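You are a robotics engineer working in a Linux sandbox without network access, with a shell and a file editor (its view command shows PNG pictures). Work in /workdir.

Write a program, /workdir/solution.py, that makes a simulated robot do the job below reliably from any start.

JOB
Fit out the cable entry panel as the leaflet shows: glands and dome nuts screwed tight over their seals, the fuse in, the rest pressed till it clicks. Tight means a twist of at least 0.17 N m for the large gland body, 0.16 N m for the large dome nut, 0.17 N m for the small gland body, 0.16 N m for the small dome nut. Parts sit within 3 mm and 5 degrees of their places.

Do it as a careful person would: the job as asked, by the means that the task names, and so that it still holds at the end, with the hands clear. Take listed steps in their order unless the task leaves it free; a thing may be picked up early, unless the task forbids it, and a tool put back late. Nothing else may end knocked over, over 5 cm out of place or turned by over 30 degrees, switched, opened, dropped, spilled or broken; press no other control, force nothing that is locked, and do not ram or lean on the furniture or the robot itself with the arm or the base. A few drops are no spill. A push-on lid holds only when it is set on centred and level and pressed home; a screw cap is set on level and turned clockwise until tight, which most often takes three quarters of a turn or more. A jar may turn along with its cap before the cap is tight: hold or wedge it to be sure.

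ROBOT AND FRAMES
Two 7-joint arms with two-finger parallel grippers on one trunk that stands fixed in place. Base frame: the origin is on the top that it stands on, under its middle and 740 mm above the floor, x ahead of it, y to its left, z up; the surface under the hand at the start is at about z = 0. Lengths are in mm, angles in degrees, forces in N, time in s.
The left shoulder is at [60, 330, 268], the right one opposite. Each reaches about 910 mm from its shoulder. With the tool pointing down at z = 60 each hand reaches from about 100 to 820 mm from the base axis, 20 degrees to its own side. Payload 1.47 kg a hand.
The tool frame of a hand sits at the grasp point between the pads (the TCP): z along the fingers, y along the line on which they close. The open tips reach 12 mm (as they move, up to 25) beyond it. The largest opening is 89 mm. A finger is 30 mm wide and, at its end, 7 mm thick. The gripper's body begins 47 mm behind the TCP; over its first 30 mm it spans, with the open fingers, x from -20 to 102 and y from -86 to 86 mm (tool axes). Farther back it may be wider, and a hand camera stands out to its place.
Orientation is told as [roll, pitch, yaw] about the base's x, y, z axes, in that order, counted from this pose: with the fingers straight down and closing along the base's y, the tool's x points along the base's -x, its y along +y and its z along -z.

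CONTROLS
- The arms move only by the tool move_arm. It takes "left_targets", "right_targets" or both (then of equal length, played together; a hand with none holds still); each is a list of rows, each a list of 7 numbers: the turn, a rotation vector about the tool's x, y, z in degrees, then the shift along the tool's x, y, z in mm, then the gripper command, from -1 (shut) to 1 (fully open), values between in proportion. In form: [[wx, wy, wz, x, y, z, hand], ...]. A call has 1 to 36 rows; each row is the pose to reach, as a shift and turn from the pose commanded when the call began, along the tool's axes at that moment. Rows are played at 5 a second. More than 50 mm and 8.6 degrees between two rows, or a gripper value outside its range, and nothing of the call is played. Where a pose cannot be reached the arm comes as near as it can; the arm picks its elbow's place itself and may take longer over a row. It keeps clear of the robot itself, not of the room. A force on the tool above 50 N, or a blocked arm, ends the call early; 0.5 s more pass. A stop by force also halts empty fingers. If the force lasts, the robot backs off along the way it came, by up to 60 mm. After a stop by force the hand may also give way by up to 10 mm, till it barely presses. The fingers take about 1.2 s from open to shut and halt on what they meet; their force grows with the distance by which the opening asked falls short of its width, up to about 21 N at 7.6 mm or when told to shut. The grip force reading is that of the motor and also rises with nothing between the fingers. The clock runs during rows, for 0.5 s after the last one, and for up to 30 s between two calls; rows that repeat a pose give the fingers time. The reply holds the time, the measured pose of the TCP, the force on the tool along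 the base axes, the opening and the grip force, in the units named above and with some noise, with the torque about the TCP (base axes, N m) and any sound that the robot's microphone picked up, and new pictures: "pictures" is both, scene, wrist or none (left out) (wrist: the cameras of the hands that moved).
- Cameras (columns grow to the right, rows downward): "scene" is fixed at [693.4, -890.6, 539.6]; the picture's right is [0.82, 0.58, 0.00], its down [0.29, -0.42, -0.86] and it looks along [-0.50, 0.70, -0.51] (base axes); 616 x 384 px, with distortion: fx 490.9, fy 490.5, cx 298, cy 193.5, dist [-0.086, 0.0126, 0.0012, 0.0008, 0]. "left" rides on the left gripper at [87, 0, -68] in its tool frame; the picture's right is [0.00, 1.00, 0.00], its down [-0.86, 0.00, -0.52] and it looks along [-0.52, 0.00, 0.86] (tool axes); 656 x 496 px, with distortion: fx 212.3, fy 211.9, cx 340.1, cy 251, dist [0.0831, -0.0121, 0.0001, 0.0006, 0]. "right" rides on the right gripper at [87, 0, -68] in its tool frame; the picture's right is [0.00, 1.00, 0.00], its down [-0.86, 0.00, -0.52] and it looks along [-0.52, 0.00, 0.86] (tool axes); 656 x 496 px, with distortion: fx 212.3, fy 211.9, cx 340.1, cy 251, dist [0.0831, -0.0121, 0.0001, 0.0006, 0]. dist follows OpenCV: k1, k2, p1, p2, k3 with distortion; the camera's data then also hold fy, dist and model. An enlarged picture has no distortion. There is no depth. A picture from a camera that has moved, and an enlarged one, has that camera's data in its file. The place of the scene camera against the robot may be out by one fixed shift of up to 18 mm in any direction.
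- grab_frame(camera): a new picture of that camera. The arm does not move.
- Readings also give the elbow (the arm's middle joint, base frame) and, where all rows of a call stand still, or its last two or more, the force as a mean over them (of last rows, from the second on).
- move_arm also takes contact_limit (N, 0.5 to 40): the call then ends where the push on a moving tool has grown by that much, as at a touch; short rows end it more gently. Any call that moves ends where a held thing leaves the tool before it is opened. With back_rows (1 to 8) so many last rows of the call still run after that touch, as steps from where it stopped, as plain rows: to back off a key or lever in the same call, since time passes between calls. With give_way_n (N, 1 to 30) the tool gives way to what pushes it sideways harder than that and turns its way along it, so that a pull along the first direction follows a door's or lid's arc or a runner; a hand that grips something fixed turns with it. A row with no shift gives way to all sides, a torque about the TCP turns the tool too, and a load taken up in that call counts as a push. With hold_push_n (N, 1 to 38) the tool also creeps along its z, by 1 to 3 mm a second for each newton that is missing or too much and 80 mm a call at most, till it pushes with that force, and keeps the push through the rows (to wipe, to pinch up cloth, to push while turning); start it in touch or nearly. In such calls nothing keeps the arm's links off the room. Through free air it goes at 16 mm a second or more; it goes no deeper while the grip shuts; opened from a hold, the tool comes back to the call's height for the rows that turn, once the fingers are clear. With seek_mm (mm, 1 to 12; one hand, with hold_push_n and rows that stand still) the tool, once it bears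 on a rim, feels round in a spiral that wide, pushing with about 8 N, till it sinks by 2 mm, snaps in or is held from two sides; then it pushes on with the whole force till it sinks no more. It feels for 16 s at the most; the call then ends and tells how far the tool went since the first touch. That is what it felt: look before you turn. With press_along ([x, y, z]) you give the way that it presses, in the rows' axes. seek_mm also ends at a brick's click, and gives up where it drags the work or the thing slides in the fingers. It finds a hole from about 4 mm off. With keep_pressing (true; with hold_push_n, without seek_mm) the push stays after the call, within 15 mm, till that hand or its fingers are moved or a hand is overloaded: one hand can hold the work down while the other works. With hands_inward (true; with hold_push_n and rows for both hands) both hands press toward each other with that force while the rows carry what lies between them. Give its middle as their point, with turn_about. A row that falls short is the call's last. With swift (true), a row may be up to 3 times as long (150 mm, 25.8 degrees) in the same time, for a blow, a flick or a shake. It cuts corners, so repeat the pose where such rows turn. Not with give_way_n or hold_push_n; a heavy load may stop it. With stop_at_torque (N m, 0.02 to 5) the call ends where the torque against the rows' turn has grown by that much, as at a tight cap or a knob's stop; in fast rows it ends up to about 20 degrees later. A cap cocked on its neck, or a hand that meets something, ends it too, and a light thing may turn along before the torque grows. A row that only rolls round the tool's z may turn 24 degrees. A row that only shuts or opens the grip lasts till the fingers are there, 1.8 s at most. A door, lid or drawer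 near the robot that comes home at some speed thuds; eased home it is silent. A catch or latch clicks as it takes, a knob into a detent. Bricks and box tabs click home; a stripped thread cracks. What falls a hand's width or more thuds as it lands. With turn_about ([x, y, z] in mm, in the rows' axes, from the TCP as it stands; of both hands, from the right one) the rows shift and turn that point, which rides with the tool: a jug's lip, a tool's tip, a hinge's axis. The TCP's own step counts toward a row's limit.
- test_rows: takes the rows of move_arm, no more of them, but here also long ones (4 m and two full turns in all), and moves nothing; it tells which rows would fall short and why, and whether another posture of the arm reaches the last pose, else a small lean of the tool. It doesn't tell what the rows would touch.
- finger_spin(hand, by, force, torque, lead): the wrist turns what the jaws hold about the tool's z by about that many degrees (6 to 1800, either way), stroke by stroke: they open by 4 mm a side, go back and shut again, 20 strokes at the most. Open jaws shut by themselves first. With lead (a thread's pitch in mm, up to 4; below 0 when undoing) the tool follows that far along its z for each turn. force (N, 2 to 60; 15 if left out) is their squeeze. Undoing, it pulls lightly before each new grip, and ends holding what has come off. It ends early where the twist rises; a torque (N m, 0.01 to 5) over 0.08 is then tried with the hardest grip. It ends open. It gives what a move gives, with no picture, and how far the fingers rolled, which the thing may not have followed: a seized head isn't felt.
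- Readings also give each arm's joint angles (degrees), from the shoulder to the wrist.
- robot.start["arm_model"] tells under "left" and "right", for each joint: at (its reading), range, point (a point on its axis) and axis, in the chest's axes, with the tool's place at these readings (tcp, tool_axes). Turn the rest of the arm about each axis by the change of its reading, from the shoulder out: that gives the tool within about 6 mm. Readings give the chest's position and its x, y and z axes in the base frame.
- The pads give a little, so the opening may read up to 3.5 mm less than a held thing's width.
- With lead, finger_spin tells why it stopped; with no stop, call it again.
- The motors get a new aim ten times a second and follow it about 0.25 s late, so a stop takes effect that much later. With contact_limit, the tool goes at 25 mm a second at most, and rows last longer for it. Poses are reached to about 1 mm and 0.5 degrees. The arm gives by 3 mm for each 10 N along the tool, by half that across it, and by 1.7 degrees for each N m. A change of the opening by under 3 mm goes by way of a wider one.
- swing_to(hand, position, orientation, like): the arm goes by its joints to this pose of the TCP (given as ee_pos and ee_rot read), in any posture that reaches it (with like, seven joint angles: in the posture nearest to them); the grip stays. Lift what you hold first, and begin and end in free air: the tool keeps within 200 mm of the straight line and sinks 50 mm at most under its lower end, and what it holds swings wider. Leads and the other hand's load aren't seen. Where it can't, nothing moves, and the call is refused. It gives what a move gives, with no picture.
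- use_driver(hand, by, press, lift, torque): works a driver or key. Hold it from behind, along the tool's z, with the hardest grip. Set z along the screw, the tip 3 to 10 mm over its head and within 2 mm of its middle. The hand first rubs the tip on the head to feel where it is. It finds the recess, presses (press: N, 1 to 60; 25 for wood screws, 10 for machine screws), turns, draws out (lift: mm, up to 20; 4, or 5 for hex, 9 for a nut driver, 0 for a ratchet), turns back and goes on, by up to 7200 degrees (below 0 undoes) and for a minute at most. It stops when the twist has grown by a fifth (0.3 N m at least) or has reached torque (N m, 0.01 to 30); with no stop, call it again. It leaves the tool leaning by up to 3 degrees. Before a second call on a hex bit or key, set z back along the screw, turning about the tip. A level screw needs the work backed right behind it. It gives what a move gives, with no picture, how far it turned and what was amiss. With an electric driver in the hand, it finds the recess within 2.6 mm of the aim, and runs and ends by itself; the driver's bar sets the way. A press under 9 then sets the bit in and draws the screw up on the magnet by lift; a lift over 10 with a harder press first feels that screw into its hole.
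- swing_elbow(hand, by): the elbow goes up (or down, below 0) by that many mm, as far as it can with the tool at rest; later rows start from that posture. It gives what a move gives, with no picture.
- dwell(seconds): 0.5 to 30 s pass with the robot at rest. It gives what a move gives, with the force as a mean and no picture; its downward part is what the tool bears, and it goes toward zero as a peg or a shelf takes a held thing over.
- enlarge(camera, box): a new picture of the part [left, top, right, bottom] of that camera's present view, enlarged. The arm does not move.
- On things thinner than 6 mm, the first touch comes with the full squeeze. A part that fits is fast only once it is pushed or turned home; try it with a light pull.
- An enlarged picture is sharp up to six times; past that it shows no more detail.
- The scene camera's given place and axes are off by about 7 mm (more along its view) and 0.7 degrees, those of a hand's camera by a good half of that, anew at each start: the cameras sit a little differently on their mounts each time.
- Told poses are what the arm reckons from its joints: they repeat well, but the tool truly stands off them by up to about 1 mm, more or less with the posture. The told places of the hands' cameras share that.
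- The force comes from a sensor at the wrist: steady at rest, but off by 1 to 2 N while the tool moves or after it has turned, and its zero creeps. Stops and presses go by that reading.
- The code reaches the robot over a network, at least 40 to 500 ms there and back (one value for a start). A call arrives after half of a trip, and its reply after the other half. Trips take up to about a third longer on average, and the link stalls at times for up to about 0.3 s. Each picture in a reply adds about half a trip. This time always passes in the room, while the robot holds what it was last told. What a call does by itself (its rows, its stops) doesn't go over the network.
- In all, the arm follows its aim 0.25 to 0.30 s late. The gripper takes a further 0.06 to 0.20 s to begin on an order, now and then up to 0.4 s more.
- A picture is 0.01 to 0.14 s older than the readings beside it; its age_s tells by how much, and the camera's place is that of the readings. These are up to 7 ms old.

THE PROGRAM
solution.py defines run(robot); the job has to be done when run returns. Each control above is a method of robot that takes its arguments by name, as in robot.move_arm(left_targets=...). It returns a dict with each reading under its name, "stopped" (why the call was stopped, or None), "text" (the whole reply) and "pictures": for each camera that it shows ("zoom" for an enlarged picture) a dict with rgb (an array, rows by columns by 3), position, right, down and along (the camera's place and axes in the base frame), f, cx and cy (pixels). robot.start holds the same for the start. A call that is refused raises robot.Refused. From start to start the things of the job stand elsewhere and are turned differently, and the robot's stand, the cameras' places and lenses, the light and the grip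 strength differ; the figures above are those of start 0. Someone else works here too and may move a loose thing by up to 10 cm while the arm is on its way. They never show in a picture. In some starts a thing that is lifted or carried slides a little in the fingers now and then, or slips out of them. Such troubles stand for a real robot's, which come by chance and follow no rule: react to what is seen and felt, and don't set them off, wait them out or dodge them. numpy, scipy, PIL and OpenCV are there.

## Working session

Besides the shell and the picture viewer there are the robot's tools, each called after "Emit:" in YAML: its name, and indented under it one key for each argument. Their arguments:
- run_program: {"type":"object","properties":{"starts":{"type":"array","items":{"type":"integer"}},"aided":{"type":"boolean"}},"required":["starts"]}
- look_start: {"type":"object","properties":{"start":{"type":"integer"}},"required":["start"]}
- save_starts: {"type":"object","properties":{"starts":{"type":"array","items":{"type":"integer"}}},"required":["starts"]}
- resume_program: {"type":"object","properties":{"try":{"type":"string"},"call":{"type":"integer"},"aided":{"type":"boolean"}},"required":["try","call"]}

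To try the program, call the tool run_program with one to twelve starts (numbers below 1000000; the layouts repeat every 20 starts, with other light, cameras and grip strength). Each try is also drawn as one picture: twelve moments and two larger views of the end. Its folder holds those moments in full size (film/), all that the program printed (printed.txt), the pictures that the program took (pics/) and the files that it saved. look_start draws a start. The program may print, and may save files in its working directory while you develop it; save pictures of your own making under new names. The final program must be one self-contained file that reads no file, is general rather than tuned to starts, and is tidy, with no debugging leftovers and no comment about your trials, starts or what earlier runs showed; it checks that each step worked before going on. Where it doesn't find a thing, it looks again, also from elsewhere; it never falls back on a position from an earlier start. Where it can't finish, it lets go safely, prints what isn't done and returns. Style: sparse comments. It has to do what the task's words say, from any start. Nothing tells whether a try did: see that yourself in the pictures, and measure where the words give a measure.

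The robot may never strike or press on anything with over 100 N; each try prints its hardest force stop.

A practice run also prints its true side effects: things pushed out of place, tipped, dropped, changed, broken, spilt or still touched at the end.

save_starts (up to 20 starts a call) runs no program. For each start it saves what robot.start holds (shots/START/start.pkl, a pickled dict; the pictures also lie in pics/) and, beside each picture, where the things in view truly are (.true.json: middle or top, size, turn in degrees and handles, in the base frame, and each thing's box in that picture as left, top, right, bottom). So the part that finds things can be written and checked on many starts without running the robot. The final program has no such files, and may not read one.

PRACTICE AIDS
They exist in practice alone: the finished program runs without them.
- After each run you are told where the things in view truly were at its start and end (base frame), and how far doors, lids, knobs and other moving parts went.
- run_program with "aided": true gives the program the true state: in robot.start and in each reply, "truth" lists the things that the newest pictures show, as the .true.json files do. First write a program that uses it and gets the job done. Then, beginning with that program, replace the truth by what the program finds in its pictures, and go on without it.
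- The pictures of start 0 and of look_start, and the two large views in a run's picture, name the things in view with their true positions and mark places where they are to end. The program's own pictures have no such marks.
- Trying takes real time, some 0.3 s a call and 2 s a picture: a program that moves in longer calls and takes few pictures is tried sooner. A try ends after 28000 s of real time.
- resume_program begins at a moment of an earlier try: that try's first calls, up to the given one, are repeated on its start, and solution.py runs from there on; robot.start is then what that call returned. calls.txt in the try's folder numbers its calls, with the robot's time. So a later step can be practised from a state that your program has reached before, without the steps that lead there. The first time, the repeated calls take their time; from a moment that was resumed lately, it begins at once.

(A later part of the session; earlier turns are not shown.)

```bash
cd /workdir; cat src/i_job.py
```

```text
# ---------------------------------------------------------------- the job

PITCH = 1.5
TIGHT = 0.36
MAX_LEAN = -78
# For each kind of part: how far above its seat it stops, by how much that may be off, the push, and the shifts
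# along the tool's x at which it is tried. Those with a single try are felt into place instead.
INSERTION = {"body": (6, 1.8, 4.5, (0, 0.7, -0.7)), "nut": (6, 3, 4.5, (0, 0.7, -0.7)),
             "seal": (1, 2, 8, (0,)), "snap": (0, 2.5, 8, (0,)),
             "fuse": (2.5, 3, 7, (0.4, 1.1, -0.3)), "cap": (1.3, 2.5, 4, (0, 0.7, -0.7))}
OTHER_SURVEY = [(330, 30, 60), (330, -20, 60), (330, -65, 60), (380, -100, -40), (520, -45, -90), (520, 0, -60)]


STANDING = level([0, 0, 0])

# Square: the hand's yaw when it is square on the part. Lean: that for putting the part down, if it is only to be moved.
Grip = namedtuple("Grip", "hand square width opening lean")
Sighting = namedtuple("Sighting", "part rest pose support weight views")


class Setback(Exception):
    """A step went wrong in a way that starting over with the part may mend."""


def off_colour(part, pose, view):
    """How far the colour of what is seen at the top of a standing part is from the part's own."""
    ring = around(part.shape.solids[-1].high * [0.85, 0.85, 1], 1.5)[0]
    return np.nan_to_num(tone_gap(np.nanmedian(view.at(view.tones, pose(ring)), axis=0), part.tone), nan=9.0)


def is_lying(pose):
    return 20 < pose.tilt < 160


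def sighting(part, rest, pose, support, views):
    edges = np.mean([len(part.shape.visible(pose, view)[0]) for view in views])
    return Sighting(part, rest, pose, support, (support - 0.2) * np.sqrt(edges), views)


def recognise(part, views, foot, reach, rest=STANDING, first_yaw=0):
    """How the part would have to stand or lie near this place, and how well that agrees with the views."""
    shape, steps = part.shape, np.linspace(-reach, reach, 2 * int(reach / 0.9) + 1)
    yaws = first_yaw + np.arange(0, 90 if is_lying(rest) else shape.period or 1, 6)
    pose, _ = search(shape, views[:1], [level(foot, yaw) @ rest for yaw in yaws], grid(steps, steps, [0]), 0.7)
    spread = [2, 2, 0.5 if rest is STANDING else 1, 0, 0, 4 if len(yaws) > 1 else 0]
    pose, support = refine(shape, views, pose, spread, frame=pose @ rest.inverse())
    if rest is STANDING:
        support -= 0.4 * max(0.0, off_colour(part, pose, views[0]) - 1)
    if len(views) > 1 and foot[2] == 0:
        support += 0.6 * min(0.0, np.mean([standing_out(shape, pose, view) for view in views]) - 0.7)
    return sighting(part, rest, pose, support, views)


def recognise_fallen(part, views, foot):
    """Sightings of the part in each way in which it can come to rest on a level floor."""
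    rests = [STANDING] + [rest for rest in part.shape.toppled() if is_lying(rest) or part.kind not in REVERSIBLE]
    return [recognise(part, views, foot, 14, rest, yaw) for rest in rests for yaw in range(0, 360 if is_lying(rest) else 1, 90)]


def recognise_propped(part, views, foot):
    """Sightings of the part at any tilt and height, as when it has come to rest on or against something."""
    shape, steps = part.shape, np.arange(-24, 25, 3)
    turns = [turn("zyz", [roll - heading, tilt, heading]) for tilt in range(0, 91 if part.kind in REVERSIBLE else 181, 15)
             for heading in np.linspace(0, 360, 1 + int(22 * np.sin(np.radians(tilt))), endpoint=False)
             for roll in range(0, shape.period or 1, 20)]
    sightings = []
    for guess in hunt(shape, views, turns, foot + grid(steps, steps, np.arange(3, 34, 3)))[:40]:
        pose, support = refine(shape, views, guess, [3, 3, 3, 10, 10, 10 if shape.period else 0], (2.5, 1.5, 1, 0.6, 0.4),
                               Pose(guess(shape.middle), guess.R))
        tipped = Pose(np.zeros(3), turn("z", -bearing(pose.R[:, 2])) @ pose.R)
        rest = tipped.shifted(-tipped(shape.middle) * [1, 1, 0] - tipped(shape.corners)[:, 2].min() * UP)
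        sightings.append(sighting(part, rest, pose, support, views))
    return sightings


def lean_for(held):
    """The lean of the hand in which a part that is held like this stands upright."""
    return np.degrees(np.arctan2(-held.R[0, 2], -held.R[2, 2]))


def pad_cover(shape, held, tip):
    """How long a stretch of the part the pads would bear on."""
    x, y, z = held(shape.surface).T
    between = (np.abs(x) < 15) & (z < tip)
    touched = (y > y.max(where=between, initial=0) - 0.12) & (np.abs(x) < 14.3) & (z < tip - 0.7)
    return np.hypot(np.ptp(x[touched]), np.ptp(z[touched])) if touched.any() else 0.0


def holds_on(shape, rest, goal):
    """A resting part's width, and holds on it: their cost, the hand, and its lean for giving the part the goal tilt."""
    low, high = rest(shape.corners).min(0), rest(shape.corners).max(0)
    width = high[1] - low[1]
    tip, fingers = tip_reach(width), np.vstack([hand_points(width), hand_points(width + 10)])
    # A part that is let go of a little short of upright falls the rest of the way by itself.
    slack = 5 if goal else 0.45 * np.degrees(np.arctan(shape.solids[0].low[:, 1].max() / shape.middle[2]))
    holds = {}
    for lean in (25, 18, 10, 0, -15):
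        exact = lean - rest.tilt + goal
        final = float(np.clip(-66, exact, exact + slack))
        tipped = hanging([0, 0, 0], 0) @ leaning(final)
        lowest = hanging([0, low[1] + width / 2, 0], 180) @ leaning(lean) @ level(-tip * UP)
        lowest = lowest.shifted(-lowest(fingers)[:, 2].min() * UP)
        for x, z in grid(range(-11, 32, 3), np.arange(1, high[2] - 2, 2)) if final > MAX_LEAN else ():
            hand = lowest.shifted([x, 0, z])
            held = hand.inverse() @ rest
            drop = max(0.0, (tipped @ held)(shape.corners)[:, 2].min() - tipped(fingers)[:, 2].min() + 1.5)
            cover, middle = pad_cover(shape, held, tip), held(shape.middle)
            if abs(goal - rest.tilt) < 1 and abs(middle[0]) < 11.5 and middle[2] < tip - 1.5:
                cover = max(cover, 4.1)
            if drop < (8 if goal else 4) and cover > 4:
                cost = drop + 40 / cover + 2 * (final - exact) / slack + abs(final) / 5 + (z < 2) + abs(x) / 15
                holds.setdefault((lean, x // 6, z // 8), []).append((cost, hand, final))
    return width, [min(group, key=lambda hold: hold[0]) for group in holds.values()]


def measure_held(shape, view, guess):
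    """The pose of a part in the fingers, where it may have slid and tipped between the pads."""
    closing = view.hand.R[:, 1]
    middle = guess([0, 0, shape.height / 2])
    across = unit(np.cross(closing, middle - view.pose.p))
    frame = Pose(middle, np.c_[across, closing, np.cross(across, closing)])
    pose, support = refine(shape, [view], guess, [1, 0.6, 0, 0.7, 1.5, 0.7], frame=frame)
    if support < 0.55:
        poses = [frame @ Pose(np.zeros(3), turn("y", angle)) @ frame.inverse() @ guess for angle in range(-24, 25, 4)]
        shifts = grid(np.arange(-8, 8.1, 0.5), [-0.5, 0, 0.5], np.arange(-8, 8.1, 2)) @ frame.R.T
        start, _ = search(shape, [view], poses, shifts, 0.5)
        slid, better = refine(shape, [view], guess, [4, 0.6, 3, 0.7, 8, 0.7], (1, 0.6, 0.4), frame, start)
        if better > support + 0.1:
            return slid, better
    return pose, support


class Job(Cell):
    def __init__(self, robot):
        super().__init__(robot)
        self.part = self.held = self.lean = None
        self.width = 0.0
        self.clicks = 0
        self.doubts = []

    # ------------------------------------------------------------ fetching

    def hover(self, thing, part):
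        """Brings the camera as nearly over the thing as it can go and looks at it."""
        arm = self.arm
        width = part.shape.across(0)
        grip = thing.foot + (part.tips + tip_reach(width)) * UP
        hands = self.handiest([arm.posed(grip, twist) for twist in range(-165, 166, 15)], width + 12, thing)
        others = [arm.posed(grip, twist) for twist in (0, 60, -60, 120, -120)]
        for hand in hands[:4] + others:
            for offset, z in ((87, 125), (87, 175), (45, 135), (45, 200)):
                goal = Pose(np.r_[hand([-offset, 0, 0])[:2], z + thing.foot[2]], hand.R)
                clear = clearances(self.boxes(), [goal], hand_points(arm.opening)).min() > 12
                if clear and abs(arm.twist(goal) - arm.twist(hand)) < 60 and self.travel(goal):
                    side = 66 if thing.racked and thing.radius < 4 else 42 if thing.stray else 36
                    return self.look(thing.foot + grid([-side, side], [-side, side], [0, 32]))
        return None

    def look_aslant(self, thing, yaw):
        """A view of the thing from further back, with the hand as near to this yaw as it can go."""
        arm = self.arm
        for turned in (0, 30, -30, 60, -60):
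            goal = hanging(np.r_[thing.foot[:2], arm.aim.p[2]], yaw + turned) @ level([15, 0, 0])
            clear = clearances(self.boxes(), [goal], hand_points(arm.opening)).min() > 12
            if clear and abs(arm.twist(goal)) < MAX_TWIST and self.travel(goal):
                break
        view = self.look(thing.foot + grid([-44, 44], [-44, 44], [0, 36]))
        keep("case", "aslant", self.part.name, thing.foot)
        return view

    def make_out(self, thing, part, standing):
        """A sighting from several sides of a thing that is either the one seen standing or the part, fallen."""
        def best_of(sightings):
            return max(filter(self.has_room_for, sightings), key=lambda seen: seen.weight, default=None)

        arm = self.arm
        views = standing.views + [self.look_aslant(thing, arm.aim.yaw)]
        best = best_of([recognise(standing.part, views, thing.foot, 14)] + recognise_fallen(part, views, thing.foot))
        trace(" level", best and (best.part.name, round(best.rest.tilt), best.support, best.weight, truth(best.part, best.pose)))
        props = self.boxes(thing)[len(TRUNK):]
        if (best and best.support > 0.6) or min(distance(box, thing.foot + 10 * UP) for box in props) > 25:
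            return best if best and best.support > 0.36 and best.weight > 2 else None
        yaws = [arm.aim.yaw - arm.twist(arm.aim) + twist for twist in np.sort(wrap(arm.twist(arm.aim) + np.array([90, 180, 270])))]
        views = views[1:] + [self.look_aslant(thing, yaw) for yaw in yaws]
        level_ones = [recognise(best.part, views, best.pose(best.part.shape.middle) * [1, 1, 0] + thing.foot * UP, 3, best.rest, (best.pose @ best.rest.inverse()).yaw - 45 * is_lying(best.rest))] if best else []
        trace(" level4", level_ones and (level_ones[0].support, level_ones[0].weight))
        best = best_of([seen._replace(weight=1.15 * seen.weight) for seen in level_ones] + recognise_propped(part, views, thing.foot))
        trace(" propped", best and (best.part.name, round(best.rest.tilt), best.support, best.weight, truth(best.part, best.pose)))
        return best if best and best.support > 0.45 and best.weight > 3.5 else None

    def examine(self, thing, part, view):
        """A sighting of what the thing is, if it is any part that is standing, or this one in any position."""
        reach, least = 14.0 if thing.stray else 9.0, 0.36
        if thing.racked and thing.radius < 4:
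            steps = np.arange(-6, 6.1)
            rack, _ = search(RACK, [view], [self.rack @ level([0, 0, 0], yaw) for yaw in range(-4, 5)],
                             grid(steps, steps, [0]), 1.0)
            thing.foot, reach, least = rack(SOCKETS[1]), 2.0, 0.45
        done = [fitted.name for fitted, _ in self.fitted]
        kin = [other for other in PARTS if other.name not in done and (other.kind == "fuse") == (part.kind == "fuse")]
        best = max((recognise(other, [view], thing.foot, reach) for other in kin), key=lambda seen: seen.support)
        keep("case", "high", part.name, thing.foot)
        trace(" examine", thing.foot, best.part.name, best.support, truth(best.part, best.pose))
        if not thing.racked and (thing.stray or best.support < 0.45):
            best = self.make_out(thing, part, best)
        if best is None or best.support < least:
            return None
        corners, middle = best.pose(best.part.shape.corners), best.pose(best.part.shape.middle)
        floor = corners[:, 2].min()
        thing.foot = np.r_[middle[:2], floor if abs(floor - thing.foot[2]) > 2.2 else thing.foot[2]]
        thing.radius = np.linalg.norm((corners - middle)[:, :2], axis=1).max() - 2
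        thing.is_not, thing.doubt = {other.name for other in PARTS if other is not best.part}, -5.0
        self.things = [thing] + [other for other in self.things
                                 if np.linalg.norm(other.foot - thing.foot) > max(10, thing.radius + 2)]
        return best

    def has_room_for(self, seen):
        """False if the part would be sunk into a clamp or one of the feet."""
        corners = seen.pose(seen.part.shape.corners)
        return min(distance(box, corners).min() for box in fixture_boxes(self.panel)[2:]) > -2

    def perches(self, part):
        """Its own place and the fitted parts, on which a part that has fallen does not show from high up."""
        tops = {part.hole: 0} | {other.hole: other.seat + other.shape.height for other, _ in self.fitted}
        return [Thing(np.r_[self.panel([*HOLES[hole][0], 0])[:2], max(PANEL_TOP, top - 22)], 16, part.tone, 2.5, True)
                for hole, top in tops.items()]

    def find(self, part, afresh):
        """Goes through the likely things and gives those that are the part; surveys the table when they run out."""
        def doubt(thing):
            misses = sum(np.linalg.norm((hand.p - thing.foot)[:2]) < 25 for hand in self.tried)
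            return thing.unlike(part) + misses / 2 + 2 * (afresh and not thing.stray)

        for survey in (None, SURVEY, OTHER_SURVEY)[afresh:]:
            suspects = (self.survey(survey) if survey else []) + (self.perches(part) if survey is SURVEY else [])
            for thing in sorted(self.things + suspects, key=doubt):
                if part.name not in thing.is_not and thing.unlike(part) < 3.5:
                    thing.is_not.add(part.name)
                    view = self.hover(thing, part)
                    seen = view and self.examine(thing, part, view)
                    if seen and seen.part is part:
                        centred = np.linalg.norm((seen.pose.p - self.hole(part).p)[:2]) < 2.5
                        if centred and seen.pose.tilt < 5 and seen.pose.p[2] < part.entry - 2:
                            self.things.remove(thing)
                            return
                        yield thing, seen
                    elif not (seen or survey or thing.stray):
                        break

    def fitting_grips(self, part, seen, thing):
        """Ways to grip a standing part from which it can be fitted, best first."""
        shape, yaw = part.shape, seen.pose.yaw
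        squares = {0: [range(0, 360, 15)], 60: [range(0, 360, 60)], 360: [(0, 180), (90, 270)]}[shape.period]
< truncated lines 256-350 >
...s), onward)
        arrived = way is not None and self.arm.glide(way)
        self.check_grip()
        return arrived

    def lean_over(self, hand):
        """Above a pose that leans far over, turns the hand and then leans it. True if the wrist is on top."""
        top = np.r_[hand.p[:2], 150]
        if clearances(self.boxes(), [hand], WRIST).min() < 10 or not self.bring(hanging(top, hand.yaw), hand):
            return False
        if self.bring(Pose(top, hand.R), hand) and abs(self.arm.joints[6]) > 70:
            return True
        trace(" wrist under", self.arm.joints)
        self.straighten()
        return False

    def set_down(self, part):
        """Puts the held part on a free patch of table that is easy to reach."""
        arm, shape = self.arm, part.shape
        lean = lean_for(self.held) if self.lean is None else self.lean
        tipped, steep = hanging([0, 0, 0], 0) @ leaning(lean), lean < -30
        z = -min((tipped @ self.held)(shape.corners)[:, 2].min(), tipped(hand_points(self.width))[:, 2].min() - 1.5)
        steps = np.arange(-400, 401, 20)
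        spots = at_height(self.panel.p[:2] + grid(steps, steps), 0)
        room = np.min([distance(box, spots + 5 * UP) for box in self.boxes()], axis=0)
        reach, away = (np.linalg.norm(spots - point, axis=1) for point in (arm.shoulder, self.panel.p))
        cost = sum(np.clip(excess, 0, None) for excess in (90 - room, abs(reach - 400) - 80, 110 - spots[:, 0], away - 380))
        twists = (-120, -105, -90, 90, 105, 120) if steep else range(-120, 121, 30)
        for spot in spots[np.argsort(cost + np.linalg.norm(spots - arm.aim.p, axis=1) / 30)[:180:3]]:
            hands = [arm.posed(spot + z * UP, twist) @ leaning(lean) for twist in twists]
            hands = [hand.shifted((spot - (hand @ self.held)(shape.middle)) * [1, 1, 0]) for hand in hands]
            for hand in self.handiest(hands, self.width + 10, least=1)[:6:2]:
                if (not steep or self.lean_over(hand)) and self.bring(hand.shifted(12 * UP), hand.shifted(-3 * UP)):
                    arm.lower(16, 4.5)
                    trace(" set down", hand, lean, arm.pose.p - hand.p, arm.joints)
                    arm.jaws(self.width + 10)
                    self.held = None
                    arm.lift(shape.height + 25)
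                    self.things.append(Thing(spot, shape.radius, part.tone, -5.0, True))
                    return
        raise Trouble(f"the {part.name} could not be put down")

    # ------------------------------------------------------------ bringing it to its place

    def hole(self, part):
        return self.panel @ level([*HOLES[part.hole][0], 0])

    def carry(self, part, poses):
        """Takes the held part to the first of these poses that it can, about 10 mm over its opening."""
        for pose in poses * 2:
            hand = pose @ self.held.inverse()
            if self.bring(hand.shifted((part.entry + 10 - part.seat) * UP), hand):
                return pose
        raise Setback("it could not be brought to its place")

    def seats(self, part):
        """The ways in which the part can sit in its place, handiest first."""
        arm, hole = self.arm, self.hole(part)
        point = np.r_[hole.p[:2], part.seat]
        if part.shape.period == 360:
            return [level(point, hole.yaw)]
        offset = Pose(np.zeros(3), DOWN) @ self.held
        poses = [level(point, arm.posed(point, twist).yaw + offset.yaw) for twist in range(-150, 151, 15)]
        hands = [pose @ self.held.inverse() for pose in poses]
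        hands = self.handiest(hands, self.width + 10, part.hole, 150 if part.shape.period else None)
        return [hand @ self.held for hand in hands]

    def line_up(self, part, seat):
        """Measures the part in the fingers and the opening under it in one view. Returns the seat as seen."""
        arm, shape = self.arm, part.shape
        stack = [(other, pose) for other, pose in self.fitted if other.hole == part.hole]
        base, base_pose = stack[0] if stack else (None, self.hole(part))
        socket = base.shape if stack else Shape(prism(-0.02, 0, HOLES[part.hole][1]))
        points = np.vstack([shape.box(arm.pose @ self.held, 4), socket.box(base_pose, 2)])
        view = self.look(points, base)
        guess = view.hand @ self.held
        pose, support = measure_held(shape, view, guess)
        trace(" in hand", support, view.hand.R.T @ (pose.p - guess.p), spin_of(view.hand.R.T @ pose.R @ guess.R.T @ view.hand.R), truth(part, pose))
        keep("case", "held", part.name, (tuple(self.held), tuple(base_pose)))
        if support < 0.3:
            raise Setback("it does not sit in the fingers as it should")
        self.held = view.hand.inverse() @ pose
        view.screens += shape.placed(pose)
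        found, support = refine(socket, [view], base_pose, [0.5, 0.5, 0, 0, 0, 2 if socket.period else 0], (1, 0.6, 0.4))
        trace(" socket", support, found.p - base_pose.p, found.p - self.hole(part).p)
        return level(np.r_[(found.p if support > 0.3 else seat.p)[:2], part.seat], seat.yaw)

    def foot_height(self):
        return (self.arm.pose @ self.held).p[2]

    def insert(self, part):
        """Lowers the held part into or onto its place, as far as it goes without turning. Returns its seat."""
        arm = self.arm
        stop, slack, force, shifts = INSERTION[part.kind]
        seat = self.carry(part, self.seats(part))

        def is_in():
            return self.foot_height() < part.seat + stop + slack or arm.clicks > self.clicks

        for attempt in range(3):
            seat = self.line_up(part, seat)
            for shift in shifts:
                hand = seat @ self.held.inverse() @ level([shift, 0, 0])
                arm.go(hand.shifted((part.entry + 3 - part.seat) * UP))
                arm.lower(arm.aim.p[2] - hand.p[2] - stop + 1.5, force)
                trace(" inserted", self.foot_height() - part.seat - stop, arm.clicks)
                if len(shifts) == 1 and not is_in():
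                    arm.play([arm.aim] * 2, hold_push_n=8, seek_mm=2 + attempt)
                    trace(" sought", self.foot_height() - part.seat - stop, arm.clicks, (arm.pose @ self.held).p - seat.p)
                self.check_grip()
                if is_in():
                    return seat
            arm.go(hand.shifted((part.entry + 10 - part.seat) * UP), 10)
            self.check_grip()
        raise Setback("it does not go into its place")

    def place(self, part):
        """Puts the held part in, starts its thread if it has one, and lets go. Returns where it should be now."""
        arm, rest = self.arm, self.arm.force
        pose = self.insert(part)
        if part.shape.period == 60:
            start = arm.aim @ self.held
            turns = [level(-PITCH * angle / 360 * UP, -angle) for angle in range(8, 121, 8)]
            arm.play([start @ step @ self.held.inverse() for step in turns], stop_at_torque=0.5)
            pose = level(np.r_[pose.p[:2], np.clip(self.foot_height(), part.seat + 4.5, part.seat + 6.5)])
        elif arm.force[2] - rest[2] > 6:
            arm.play([arm.aim.shifted(max(1.2, 0.3 * (arm.force[2] - rest[2])) * UP)] * 2)
        arm.jaws(self.width + 11)
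        self.held = None
        return pose

    def look_in_place(self, part):
        """The pose of a part that is nowhere else to be found, if it has fallen into its place."""
        arm, shape, hole = self.arm, part.shape, self.hole(part)
        seat = level(np.r_[hole.p[:2], part.seat], hole.yaw)
        self.width = shape.across(0)
        arm.jaws(self.width + 11)
        above = seat([0, 0, shape.height + 22 + tip_reach(0)])
        hands = self.handiest([arm.posed(above, twist) for twist in range(-150, 151, 30)], self.width + 11)
        if any(self.travel(hand) for hand in hands):
            try:
                pose = self.inspect(part, seat, np.arange(-1.2, 10, 0.4), range(0, shape.period % 360 or 1, 4), 0.45)
                return pose if shape.period == 60 else seat
            except Setback:
                pass
        raise Trouble(f"the {part.name} was not found within reach")

    # ------------------------------------------------------------ making it fast

    def inspect(self, part, guess, rises, yaws=(0,), least=0.3):
        """The pose of a part in its place, which may stand higher or be turned. It is looked at from up to three sides."""
        arm, shape = self.arm, part.shape
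        for _ in range(3):
            view = self.look(np.vstack([shape.box(guess.shifted(rise * UP), 4) for rise in (min(rises), max(rises))]))
            poses = [guess @ level([0, 0, 0], yaw) for yaw in yaws]
            pose, _ = search(shape, [view], poses, np.outer(rises, UP), 0.5)
            pose, support = refine(shape, [view], pose, [0.3, 0.3, 1.5, 0, 0, 3 if shape.period else 0], (1, 0.6, 0.4))
            trace(" inspect", support, pose, "proud", pose.p[2] - part.seat, truth(part, pose))
            keep("case", "placed", part.name, tuple(guess))
            if support > least and off_colour(part, pose, view) < 2.4:
                return pose
            arm.roll(60 * np.sign(arm.wound()), rest=1)
        raise Setback("it is not in its place")

    def wind(self, part, guess):
        """With open fingers, turns the hand back and sets it square on the flats. Returns the part's pose."""
        arm = self.arm
        grip = (part.tips + tip_reach(self.width)) * UP
        centred = hanging(guess.p + grip, arm.aim.yaw)
        if arm.pose.apart(centred) > 1.6:
            arm.go(centred)
        arm.roll(-60 * ((155 - arm.wound()) // 60), rest=1)
        pose = self.inspect(part, guess, np.arange(-1.5, 9, 0.4) + part.seat - guess.p[2], range(-30, 30, 4))
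        yaw = arm.aim.yaw + wrap(pose.yaw - arm.aim.yaw, 60) - 0.5
        yaw -= 60 * (arm.wound() + yaw - arm.aim.yaw > MAX_TWIST)
        pose = level(np.r_[guess.p[:2], pose.p[2]], yaw)
        arm.go(hanging(pose.p + grip, yaw))
        return pose

    def tighten(self, part):
        """Turns on in small steps with the hardest grip until the twist at rest shows that it is tight."""
        arm = self.arm
        arm.play([arm.aim] * 2)
        rest = arm.moment[2]
        arm.jaws(0)
        for _ in range(12):
            arm.roll(1.0 if part.kind == "body" else 3.0, PITCH, rest=2)
            if arm.moment[2] - rest >= TIGHT:
                return True
        return False

    def screw(self, part, pose):
        arm = self.arm
        resisted = False
        for _ in range(14):
            pose = self.wind(part, pose)
            proud, twist = pose.p[2] - part.seat, arm.wound()
            tight = resisted and self.tighten(part)
            if not tight:
                arm.jaws(self.width - 3)
                resisted = not arm.roll(min(twist + 150, 300), PITCH, 23 if proud > 2 else 9, rest=1, stop_at_torque=0.25)
                resisted |= arm.opening > self.width + 1.5
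            arm.jaws(self.width + 11)
            pose = level(pose.p - PITCH * (twist - arm.wound()) / 360 * UP, arm.pose.yaw)
            if tight:
                if proud > 1.8:
                    raise Trouble(f"the {part.name} binds before it is down")
                return level(np.r_[pose.p[:2], part.seat], pose.yaw)
        raise Trouble(f"the {part.name} does not get tight")

    def press(self, part, pose, forces, opening=0.0):
        """Presses the part down with the finger tips, harder each time, until a click is heard."""
        arm, snaps = self.arm, self.arm.snaps
        arm.go(hanging(pose([0, 0, part.shape.height + tip_reach(opening) + 4]), arm.aim.yaw), 15)
        arm.jaws(opening)
        arm.lower(pose.p[2] - part.seat + 7.5, 4)
        # The arm gives outward as it pushes, so the push leans toward the shoulder.
        way = unit(0.28 * unit((arm.shoulder - pose.p) * [1, 1, 0]) - UP)
        for force in forces:
            if arm.snaps > snaps or not arm.play([arm.aim] * 5, hold_push_n=force, press_along=(way @ arm.aim.R).tolist()):
                break
        trace(" pressed", part.name, force, arm.snaps, arm.pops)
        arm.go(arm.aim.shifted(-10 * way), 5)
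        arm.jaws(self.width + 10)

    def seat_it(self, part, seat):
        """Presses a part until it is seen and heard to be home."""
        arm, latches = self.arm, part.kind in ("snap", "cap")
        above = hanging(seat([0, 0, part.shape.height + 14 + tip_reach(0)]), arm.aim.yaw)
        for forces in ((7, 9, 11), (9, 11, 13), (10, 13, 16), (12, 16, 21), None):
            arm.go(above, 15)
            pose = self.inspect(part, seat, np.arange(-1.2, 10, 0.4))
            proud = pose.p[2] - part.seat
            if proud < 3 and arm.clicks > self.clicks if latches else proud < 1.6:
                break
            if forces is None:
                if proud > 2.5:
                    raise Trouble(f"the {part.name} does not go home")
                self.doubts += [f"the {part.name} was not heard to click home"] if latches else []
                break
            self.press(part, pose, forces)
            if part.kind == "cap" and arm.pops and arm.clicks <= self.clicks:
                # The holder under the cap has come loose, and only takes again when it is pressed itself.
                holder, base = next(item for item in self.fitted if item[0].hole == part.hole)
                self.press(holder, base, forces, self.width + 0.6)
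        self.clicks = arm.clicks if latches else self.clicks
        return seat

    def fit(self, part):
        self.part, self.tried, lost = part, [], False
        for _ in range(14):
            try:
                trace("=====", part.name)
                if self.held is not None:
                    self.set_down(part)
                if self.arm.is_contorted():
                    self.straighten()
                found, lost = any(self.fetch(part, *sighted) for sighted in self.find(part, lost)), False
                if found and self.lean is not None:
                    continue
                pose = self.place(part) if found else self.look_in_place(part)
                pose = self.screw(part, pose) if part.shape.period == 60 else self.seat_it(part, pose)
                self.fitted.append((part, pose))
                self.arm.lift(max(0.0, part.seat + part.shape.height + 40 - self.arm.aim.p[2]))
                keep("fitted", self, part)
                return
            except Setback as setback:
                trace("SETBACK", part.name, setback)
                print(f"{part.name}: {setback}; trying again")
                lost = self.held is None
        raise Trouble(f"the {part.name} could not be fitted")

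    def withdraw(self):
        """Puts down whatever is still in the fingers and lifts the hand clear."""
        if self.held is not None:
            self.set_down(self.part)
        if self.arm is not None:
            self.arm.lift(max(0.0, 220 - self.arm.aim.p[2]))
```

```bash
cd /workdir; sed -n 250,355p src/i_job.py; cat src/z_run.py
```

```text
                        break

    def fitting_grips(self, part, seen, thing):
        """Ways to grip a standing part from which it can be fitted, best first."""
        shape, yaw = part.shape, seen.pose.yaw
        squares = {0: [range(0, 360, 15)], 60: [range(0, 360, 60)], 360: [(0, 180), (90, 270)]}[shape.period]
        for skew in (0, 10, 20) if shape.period else (0,):
            for angles in squares:
                width, opening = shape.across(angles[0]), shape.across(angles[0] + skew) + 11
                point = thing.foot + (part.tips + tip_reach(width)) * UP
                hands = [hanging(point, yaw + angle + side) for angle in angles for side in {-skew, skew}]
                for hand in self.handiest(hands, opening, thing, least=1.5)[:5]:
                    angle = min(angles, key=lambda angle: abs(wrap(hand.yaw - yaw - angle)))
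                    seated = hanging(self.hole(part).p, self.panel.yaw + angle)
                    if shape.period < 360 or abs(self.arm.twist(seated)) < MAX_TWIST - 5:
                        yield Grip(hand, yaw + angle, width, opening, None)

    def other_grips(self, part, seen, thing):
        """Ways to grip a part so as to stand it up, to lay it on its side, or else just to move it."""
        shape, rest = part.shape, seen.rest
        heading = (seen.pose @ rest.inverse()).yaw
        alike = 180 if part.kind in REVERSIBLE and abs(rest.tilt - 90) < 3 else 360
        alike = min(shape.period or 30, 180) if abs(wrap(rest.tilt, 180)) < 3 else alike
        tiers = [] if rest.tilt < 3 else [(0, 90 if rest.tilt > 120 else 0)]
        tiers += [(about, rest.tilt) for about in sorted(range(0, alike, 15), key=lambda a: (abs(wrap(a, 90)), a % 180))]
        for margin, least in ((10, 0.6), (6, 0.3)):
            for about, goal in tiers:
                width, holds = holds_on(shape, level([0, 0, 0], about) @ rest, goal)
                holds = [(cost, level(thing.foot, heading - about + yaw) @ hand, lean)
                         for cost, hand, lean in holds for yaw in range(0, 360, alike)]
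                if holds:
                    (costs, hands, leans), grips = zip(*holds), {}
                    for k in self.ranking(hands, width + margin, thing, least=least, costs=5 * np.array(costs)):
                        grip = Grip(hands[k], hands[k].yaw, width, width + margin, leans[k])
                        grips.setdefault((round(grip.square), round(grip.lean)), grip)
                    yield from list(grips.values())[:6]

    def fetch(self, part, thing, seen):
        """Takes the part in the fingers. False if it is out of reach."""
        arm, shape = self.arm, part.shape
        for grip in chain(self.fitting_grips(part, seen, thing) if seen.rest is STANDING else (),
                          self.other_grips(part, seen, thing)):
            top = max(seen.pose(shape.corners)[:, 2].max(), thing.foot[2] + 28)
            rise = top + 12 - grip.hand(hand_points(grip.width))[:, 2].min()
            if abs(arm.asked - grip.opening) > 1:
                arm.jaws(grip.opening)
            if self.travel(grip.hand.shifted(rise * UP), onward=grip.hand):
                break
        else:
            print(f"{part.name}: no grip is within reach")
            return False
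        trace(" grip", grip, arm.twist(grip.hand), arm.joints)
        self.tried.append(grip.hand)
        thing.stray = not thing.racked
        low = self.look(shape.box(seen.pose, 5))
        turning = 1 if shape.period or is_lying(seen.rest) else 0
        pose, _ = refine(shape, seen.views + [low], seen.pose, [1.5, 1.5, 0.7, 0, 0, 2 * turning], frame=level(thing.foot))
        pose, support = refine(shape, [low], pose, [0.6, 0.6, 0.3, 0, 0, turning], frame=level(thing.foot))
        trace(" low", support, pose.p - seen.pose.p, truth(part, pose))
        keep("case", "low", part.name, tuple(pose))
        if support < 0.25:
            raise Setback("it is no longer where it was seen")
        hand = grip.hand.shifted((pose(shape.middle) - thing.foot) * [1, 1, 0])
        if not (arm.go(hand.shifted((rise - 8) * UP)) and arm.lower(rise - 8, 6, 3)):
            arm.lift(rise)
            raise Setback("the fingers could not get down beside it")
        arm.jaws(0)
        arm.play([arm.aim])
        if not max(1.5, grip.width - 4 if grip.lean is None else 0) < arm.opening < grip.opening - 3:
            arm.jaws(grip.opening)
            arm.lift(rise)
            raise Setback("the fingers did not close on it")
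        if arm.opening > grip.width + 1.5:
            # It has not turned square between the pads, so it is moved to where it can be gripped better.
            grip = grip._replace(square=arm.pose.yaw, width=arm.opening, lean=grip.lean or 0.0)
        held = arm.pose.inverse() @ Pose(pose.p, turn("z", arm.pose.yaw - grip.square) @ seen.pose.R)
        sideways = held(shape.corners)[:, 1]
        self.held = held.shifted([0, -(sideways.min() + sideways.max()) / 2, 0])
        self.width, self.lean = grip.width, grip.lean
        self.things.remove(thing)
        self.draw_out(shape)
        return True

    def draw_out(self, shape):
        """Draws a held part that reaches under the panel clear of its edge."""
        x, y, z = (self.panel.inverse() @ self.arm.pose @ self.held)(shape.corners).T
        depth = 62 - np.abs(y).min(where=(np.abs(x) < 137) & (z < -25), initial=62)
        if depth > 0:
            self.arm.go(self.arm.aim.shifted((depth + 5) * np.sign(y.mean()) * self.panel.R[:, 1] + 2 * UP), 8)

    def check_grip(self):
        arm = self.arm
        if 1.5 <= arm.opening < self.width - 3:
            arm.play([arm.aim] * 5)
        if arm.opening < 1.5:
            self.held = None
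            raise Setback("it slipped out of the fingers")

    def bring(self, goal, onward):
        """Takes the held part along, if the hand can go on from the goal to the onward pose."""
        way = self.way_to(goal, self.held(self.part.shape.corners), onward)
        arrived = way is not None and self.arm.glide(way)
        self.check_grip()
        return arrived

    def lean_over(self, hand):


def run(robot):
    robot = Spy(robot)  # dev
    job = Job(robot)
    try:
        job.choose_arm()
        job.get_bearings()
        keep("setup", job)
        for part in chosen(robot):
            job.fit(part)
    except (Trouble, robot.Refused) as trouble:
        trace("TROUBLE", trouble)
        print(f"Stopped: {trouble}")
    try:
        job.withdraw()
    except (Trouble, Setback, robot.Refused) as trouble:
        print(f"While withdrawing: {trouble}")
    done = [part.name for part, _ in job.fitted]
    missing = [f"the {part.name} is not fitted" for part in PARTS if part.name not in done] + job.doubts
    print("Not done: " + "; ".join(missing) if missing else "The panel is fitted out.")
    keep("end", job)
```

```bash
cd /workdir; cat src/h_cell.py; cat dev/x6.py; cat dev/hooks.py; cat dev/mode.py
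```

```text
# ---------------------------------------------------------------- the work place

MAX_TWIST = 165.0
SURVEY = [(430, -10, 0), (430, -55, 0), (430, -90, 0), (430, 35, 0)]


class Cell:
    """The working arm with what it knows of its surroundings."""

    def __init__(self, robot):
        self.robot = robot
        self.arm = self.panel = self.leaflet = self.rack = None
        self.things, self.fitted, self.first_views, self.tried = [], [], [], []

    def fixtures(self):
        return TRUNK + fixture_boxes(self.panel) + leaflet_boxes(self.leaflet)

    def boxes(self, without=None):
        """All obstacles, but for one loose thing or what is fitted in one hole."""
        boxes = self.fixtures() + [thing.box() for thing in self.things if thing is not without]
        boxes += [column(pose, part.shape.radius, part.shape.height) for part, pose in self.fitted if part.hole != without]
        return boxes if self.rack is None else boxes + [rack_box(self.rack)]

    def look(self, points, without=None):
        """A close-up of the points that knows what may hide them."""
        view = self.arm.close_up(points)
        boxes = view.fingers + ([] if self.rack is None else [rack_box(self.rack)])
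        view.screens = [solid_of(box) for box in boxes + fixture_boxes(self.panel.shifted(-0.6 * UP))[:2]]
        for part, pose in self.fitted:
            if part is not without and np.linalg.norm(pose.p - points.mean(0)) < 90:
                view.screens += part.shape.placed(pose)
        return view

    def handiest(self, hands, *limits, **options):
        return [hands[k] for k in self.ranking(hands, *limits, **options)]

    def ranking(self, hands, opening, without=None, twist=None, least=0.3, costs=0):
        """Which hand poses leave room all round, in order of how much, and of how little the wrist must turn."""
        arm, boxes, points = self.arm, self.boxes(without) + [GROUND], hand_points(opening)
        gaps = np.min([clearances(boxes, [hand.shifted(z * UP) for hand in hands], points) for z in (0, 40, 90)], axis=0)
        twists = np.array([arm.twist(hand) for hand in hands])
        wrists = np.array([np.linalg.norm((hand([0, 0, -280]) - arm.shoulder)[:2]) for hand in hands])
        cost = (np.clip(8 - gaps[:-1], 0, None) ** 2).sum(0) + np.clip(215 - wrists, 0, None) / 3
        cost += np.abs(twists - (arm.wound() if twist is None else twist)) / 40 + [abs(180 - hand.tilt) / 10 for hand in hands]
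        cost += np.clip(np.abs(twists) - 135, 0, None) / 5 if twist is None else 0
        # The robot itself refuses what would touch its own body.
        possible = (gaps[len(TRUNK):].min(0) > least) & (np.abs(twists) <= MAX_TWIST) & (wrists > 183)
        for old in self.tried:
            possible &= [np.linalg.norm(hand.p - old.p) > 15 or abs(wrap(hand.yaw - old.yaw, 180)) > 25 for hand in hands]
        return [k for k in np.argsort(cost + costs) if possible[k]]

    def routes(self, goal):
        """Ways to a pose, lowest first: up, across straight or in an arc, and down."""
        arm = self.arm
        ends = arm.aim, goal
        twists = arm.wound(), arm.twist(goal)
        leans = [hanging(pose.p, pose.yaw).inverse() @ pose for pose in ends]
        radii = [np.linalg.norm((pose.p - arm.shoulder)[:2]) for pose in ends]
        lowest = max(pose.p[2] for pose in ends)
        shares = np.linspace(0, 1, 200)

        def between(first, last):
            return np.linspace(first, last, len(shares))

        angles = np.radians(between(*(arm.azimuth(pose.p) for pose in ends)))
        ways = [between(arm.aim.p, goal.p)[:, :2] - arm.shoulder[:2]]
        for pull in (0, 70, 140, -90):
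            ways.append((between(*radii) - pull * np.sin(np.pi * shares))[:, None] * np.c_[np.cos(angles), np.sin(angles)])
        for z in [lowest] + [z for z in (125, 150, 190, 250, 330) if z > lowest + 10]:
            for way in ways:
                if np.linalg.norm(way, axis=1).min() < min(*radii, 230) - 15:
                    continue
                turns = np.hypot(np.diff(bearing(way.T) + between(*twists)), leans[0].apart(leans[1]) / len(shares))
                cost = np.r_[0, np.cumsum(np.maximum(np.linalg.norm(np.diff(way, axis=0), axis=1) / 45, turns / 8) + 1e-6)]
                across = [arm.posed(arm.shoulder + [*(np.interp(share, shares, axis) for axis in way.T), z],
                                    np.interp(share, [0, 1], twists)) @ leans[0].toward(leans[1], share)
                          for share in np.interp(np.linspace(0, cost[-1], int(cost[-1]) + 2), cost, shares)]
                up = arm.line(across[0]) if z > arm.aim.p[2] + 3 else []
                down = arm.line(goal, start=across[-1]) if z > goal.p[2] + 0.01 else []
                yield up, across[1:], down

    def way_to(self, goal, load=None, onward=None):
        """The first clear way to the goal from which the arm can also go on straight to the onward pose."""
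        arm, boxes = self.arm, self.boxes() + [GROUND]
        points = hand_points(arm.opening) if load is None else np.vstack([hand_points(arm.opening), load])
        ends = clearances(boxes, [arm.aim, goal], points).min(1)
        margins = np.minimum(12.0, ends - 0.25 * np.abs(ends) - 0.5)
        sequel = [] if onward is None else arm.line(onward, start=goal)
        refusals = 0
        for up, across, down in self.routes(goal):
            poses = up + across + down
            between = [a.toward(b, 0.5) for a, b in zip([arm.aim] + poses, poses)]
            if (clearances(boxes, poses + between, points).min(1) >= margins).all():
                if arm.reaches(poses + sequel):
                    trace("  way to", goal.p, arm.twist(goal), "at", across[0].p[2])
                    return poses
                refusals += 1
                if refusals > 5:
                    break
        trace("  no way to", goal.p, arm.twist(goal), refusals)
        return None

    def travel(self, goal, onward=None):
        way = self.way_to(goal, onward=onward)
        return way is not None and self.arm.glide(way)

    def straighten(self):
        """Lifts the hand high. If leaning it has left the arm in a twisted posture, that is undone."""
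        arm = self.arm
        if arm.aim.p[2] < 335:
            arm.lift(340 - arm.aim.p[2], 45)
        if arm.is_contorted():
            any(arm.swing(arm.point_at(430, azimuth, 360)) for azimuth in (arm.azimuth(arm.aim.p), -10 * arm.sign))

    def overhead(self, radius, azimuth, twist):
        """Swings high above everything to a survey pose and takes a picture."""
        arm = self.arm
        self.straighten()
        goal = arm.posed(arm.point_at(radius, arm.sign * azimuth, 340), twist)
        for up, across, down in self.routes(goal):
            if arm.reaches(up + across + down):
                arm.glide(up + across + down)
                break
        return arm.picture()

    def choose_arm(self):
        """Takes the arm nearer to the panel and lifts the other out of the way."""
        arms = [Arm(self.robot, side) for side in ("left", "right")]
        panel = find_panel([View(picture) for picture in self.robot.start["pictures"].values()])
        for arm in arms:
            arm.go(Pose(np.r_[arm.aim.p[:2], 380.0], arm.aim.R))
        for twist in (0, 90, -90):
            if panel is None:
                for arm in arms:
                    arm.roll(arm.wound() - twist, rest=1)
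                scene = View(self.robot.grab_frame(camera="scene")["pictures"]["scene"])
                panel = find_panel([arm.picture() for arm in arms] + [scene])
        if panel is None:
            raise Trouble("the panel was not found")
        self.arm, idle = sorted(arms, key=lambda arm: np.linalg.norm(panel.p - arm.shoulder))
        outward = unit((idle.aim.p - idle.shoulder) * [1, 1, 0])
        idle.go(Pose(idle.shoulder + 330 * outward + 780 * UP, spin(90 * np.cross(outward, UP)) @ idle.aim.R))

    def get_bearings(self):
        """Finds panel and leaflet and calibrates the hand camera on the panel's holes."""
        arm = self.arm
        arm.jaws(0)
        views = [self.overhead(*pose) for pose in SURVEY]
        arm.lens.table = np.median([view.table_colour() for view in views], axis=0)
        for view in views:
            view.table = arm.lens.table
        for extra in ((360, -30, 90), (360, -30, -90), None):
            self.panel = find_panel(views)
            if self.panel is not None:
                arm.mount, self.panel, support = calibrate(views, self.panel)
                self.leaflet = find_leaflet(views, self.panel)
                if self.leaflet is not None and support > 0.4:
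                    break
            if extra is None:
                raise Trouble("the panel and the leaflet could not be made out")
            views.append(self.overhead(*extra))
        corners = self.panel(at_height(rectangle(118, 68), 0))
        for z in (135, 170):
            near = []
            for twist in (-135, -45, 45, 135):
                goal = arm.posed(self.panel.p, twist)
                if self.travel(arm.posed(np.r_[goal([-50, 0, 0])[:2], z], twist)):
                    near.append(arm.close_up(corners))
            arm.mount, self.panel, support = calibrate(views + near, self.panel)
            if len(near) > 2 and support > 0.6:
                for view in views:
                    view.remount(arm.mount)
                self.first_views = views
                self.rack, self.things = take_stock(views, self.fixtures(), self.panel.p)
                return
        raise Trouble("the hand camera could not be calibrated")

    def survey(self, poses):
        """Takes stock anew. Returns further places where something may have fallen."""
        self.straighten()
        self.arm.jaws(0)
        views = [self.overhead(*pose) for pose in poses]
        known, self.things, self.rack = self.things, [], None
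        on_panel = things_on(self.panel, views, self.first_views, self.boxes()[len(self.fixtures()):])
        self.rack, self.things = take_stock(views, self.boxes(), self.panel.p)
        for thing in self.things:
            thing.stray = all(old.stray or np.linalg.norm(old.foot - thing.foot) > 8 for old in known) and not thing.racked
        suspects = on_panel + flat_things(views, self.boxes(), self.panel.p)
        trace("stock", len(self.things), [(thing.foot.round(), round(thing.doubt, 1)) for thing in self.things + suspects if thing.stray])
        return suspects

def run(robot):
    """Drops parts near fitted ones; threads are only started."""
    robot = Spy(robot); job = Job(robot); job.choose_arm(); job.get_bearings(); keep('setup', job); arm = job.arm
    rng = np.random.default_rng(int(abs(arm.mount[0]) * 1e5))
    todo = {PARTS[k].name for k in rng.permutation(12)[:5]}
    carry, survey, make_out = job.carry, job.survey, job.make_out
    def quick_screw(part, pose):
        arm.lift(3); return level(pose.p, arm.pose.yaw)
    job.screw = quick_screw
    def bad_carry(part, poses):
        if part.name not in todo: return carry(part, poses)
        todo.discard(part.name)
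        spots = [q.p for p, q in job.fitted] + [job.hole(part).p, job.panel([int(rng.choice([-128, 128])), 0, 0])]
        spot = spots[rng.integers(len(spots))] + level([0, 0, 0], rng.uniform(0, 360))([rng.uniform(6, 24), 0, 0])
        top = max([50] + [q.p[2] + p.shape.height for p, q in job.fitted if np.linalg.norm((q.p - spot)[:2]) < 70])
        for pose in poses:
            hand = Pose(np.r_[spot[:2], top + rng.uniform(6, 25)], pose.R) @ job.held.inverse()
            if job.bring(hand, hand): break
        arm.jaws(job.width + 30); arm.lift(50); arm.jaws(0); trace('FORCED', part.name); job.check_grip()
    def seen_survey(poses):
        n = DEV['n']; out = survey(poses)
        t = DEV['truth'][job.part.name]; trace('NOW', job.part.name, t['centre'], t['tilt'], job.panel.inverse()(t['centre']).round(), 'seen' if DEV.get('seen', {}).get(job.part.name, 0) > n else 'unseen')
        return out
    def seen_make_out(thing, part, standing):
        pickle.dump(dict(t=DEV['t'], fitted=[(p.name, tuple(q)) for p, q in job.fitted], rack=job.rack and tuple(job.rack), things=[(o.foot, o.radius) for o in job.things if o is not thing]), open('states.pkl', 'ab'))
        return make_out(thing, part, standing)
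    job.carry, job.survey, job.make_out = bad_carry, seen_survey, seen_make_out
    failed = set()
    for part in PARTS:
        if part.hole in failed or len(failed) > 1 or not todo: continue
        t0 = DEV['t']; forced = part.name in todo
        try: job.fit(part); trace('RESULT ok', part.name, forced, round(DEV['t'] - t0))
        except (Trouble, Setback, robot.Refused) as e:
            trace('RESULT FAIL', part.name, forced, e); failed.add(part.hole); print('FAIL', part.name, e)
            if job.held is not None: arm.jaws(60); job.held = None
            arm.lift(60)
    job.withdraw(); print(job.doubts)


# ---- dev hooks
import pickle, builtins, time
LOG=open('log.txt','w'); DEV={'t':0,'truth':{},'n':0,'data':[]}
def fmt(x):
    if isinstance(x,Arm):
        a=x; ex=[l[:130] for l in DEV.get('text','').split('\n') if not l.startswith(('left_','right_','t:','chest','left joints','right joints','stopped','stops so'))]
        return f"p{fmt(a.pose.p)} e{fmt(a.pose.p-a.aim.p)} yaw{a.pose.yaw%360:.1f} F{fmt(a.force)} M{a.moment[2]:.2f} o{a.opening} q7 {a.joints[6]} {a.stopped[:18]+a.stopped[28:90]} {ex or ''}"
    if isinstance(x,Pose): return f"<{fmt(x.p)} y{wrap(x.yaw):.1f} t{min(x.tilt,180-x.tilt):.1f}>"
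    if isinstance(x,(np.ndarray,np.floating,float)): return str(np.round(np.asarray(x,float),2).tolist()).replace(', ',',')
    if isinstance(x,(list,tuple)): return '['+','.join(fmt(v) for v in x)+']'
    if isinstance(x,dict): return '{'+','.join(f'{k}:{fmt(v)}' for k,v in x.items())+'}' if x else ''
    return str(x)
def trace(*a): builtins.print(f"{DEV['t']:.0f}",*map(fmt,a),file=LOG,flush=True)
def keep(kind,*a):
    if kind=='reply':
        r=a[1]; DEV['t']=r['t']; DEV['text']=r['text']
        for t in r.get('truth') or []: DEV['truth'][t['name']]=t
    if kind=='picture':
        DEV['n']+=1; DEV['last']=dict(a[1],position=a[2].told.p); DEV['arm']=a[0]; DEV['view']=a[2]
    if kind=='case':
        pickle.dump(dict(zip(('tag','name','extra'),a),picture=DEV['last'],mount=DEV['arm'].mount,table=DEV['arm'].lens.table,hand=tuple(DEV['view'].hand),opening=DEV['arm'].opening,truth=DEV['truth'].get(a[1]),t=DEV['t']),open('cases.pkl','ab'))
    if kind=='setup':
        c=a[0]; arm=c.arm
        pickle.dump(dict(mount=arm.mount,panel=tuple(c.panel),leaflet=tuple(c.leaflet),truth=dict(DEV['truth']),side=arm.side,table=arm.lens.table,opening=0),open('setup.pkl','wb'))
    if kind=='fitted' and a[1].kind in('body','nut') and DEV['truth']:
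        a[0].arm.picture(); trace(' YAWS',{n[:9]:t['yaw'] for n,t in DEV['truth'].items() if 'body' in n or 'nut' in n})
    if kind=='end' and 'END' in globals(): END(a[0])
def truth(part,pose):
    t=DEV['truth'].get(part.name)
    if not t or DEV.get('seen',{}).get(part.name)!=DEV['n']: return ''
    h=t['size'][2]; e=pose([0,0,h/2])-t['centre']
    return f"TRUTH e{fmt(e)} foot{t['foot_top_z'][0]} yaw{t['yaw']} eyaw{wrap(pose.yaw-t['yaw'],part.shape.period or 1e-9):.1f} tilt{t['tilt']}"
class Spy:
    def __init__(s,r): s.r=r; s.start=r.start; s.Refused=r.Refused
    def __getattr__(s,n):
        f=getattr(s.r,n)
        def g(**k):
            r=f(**k)
            for t in r.get('truth') or []: DEV['truth'][t['name']]=t; DEV.setdefault('seen',{})[t['name']]=DEV['n']+(n in('enlarge','grab_frame'))
            if n=='test_rows' and 'fall short' in r['text']: trace('   test:',r['text'][:150])
            return r
        return g
def chosen(robot):
    return PARTS
```

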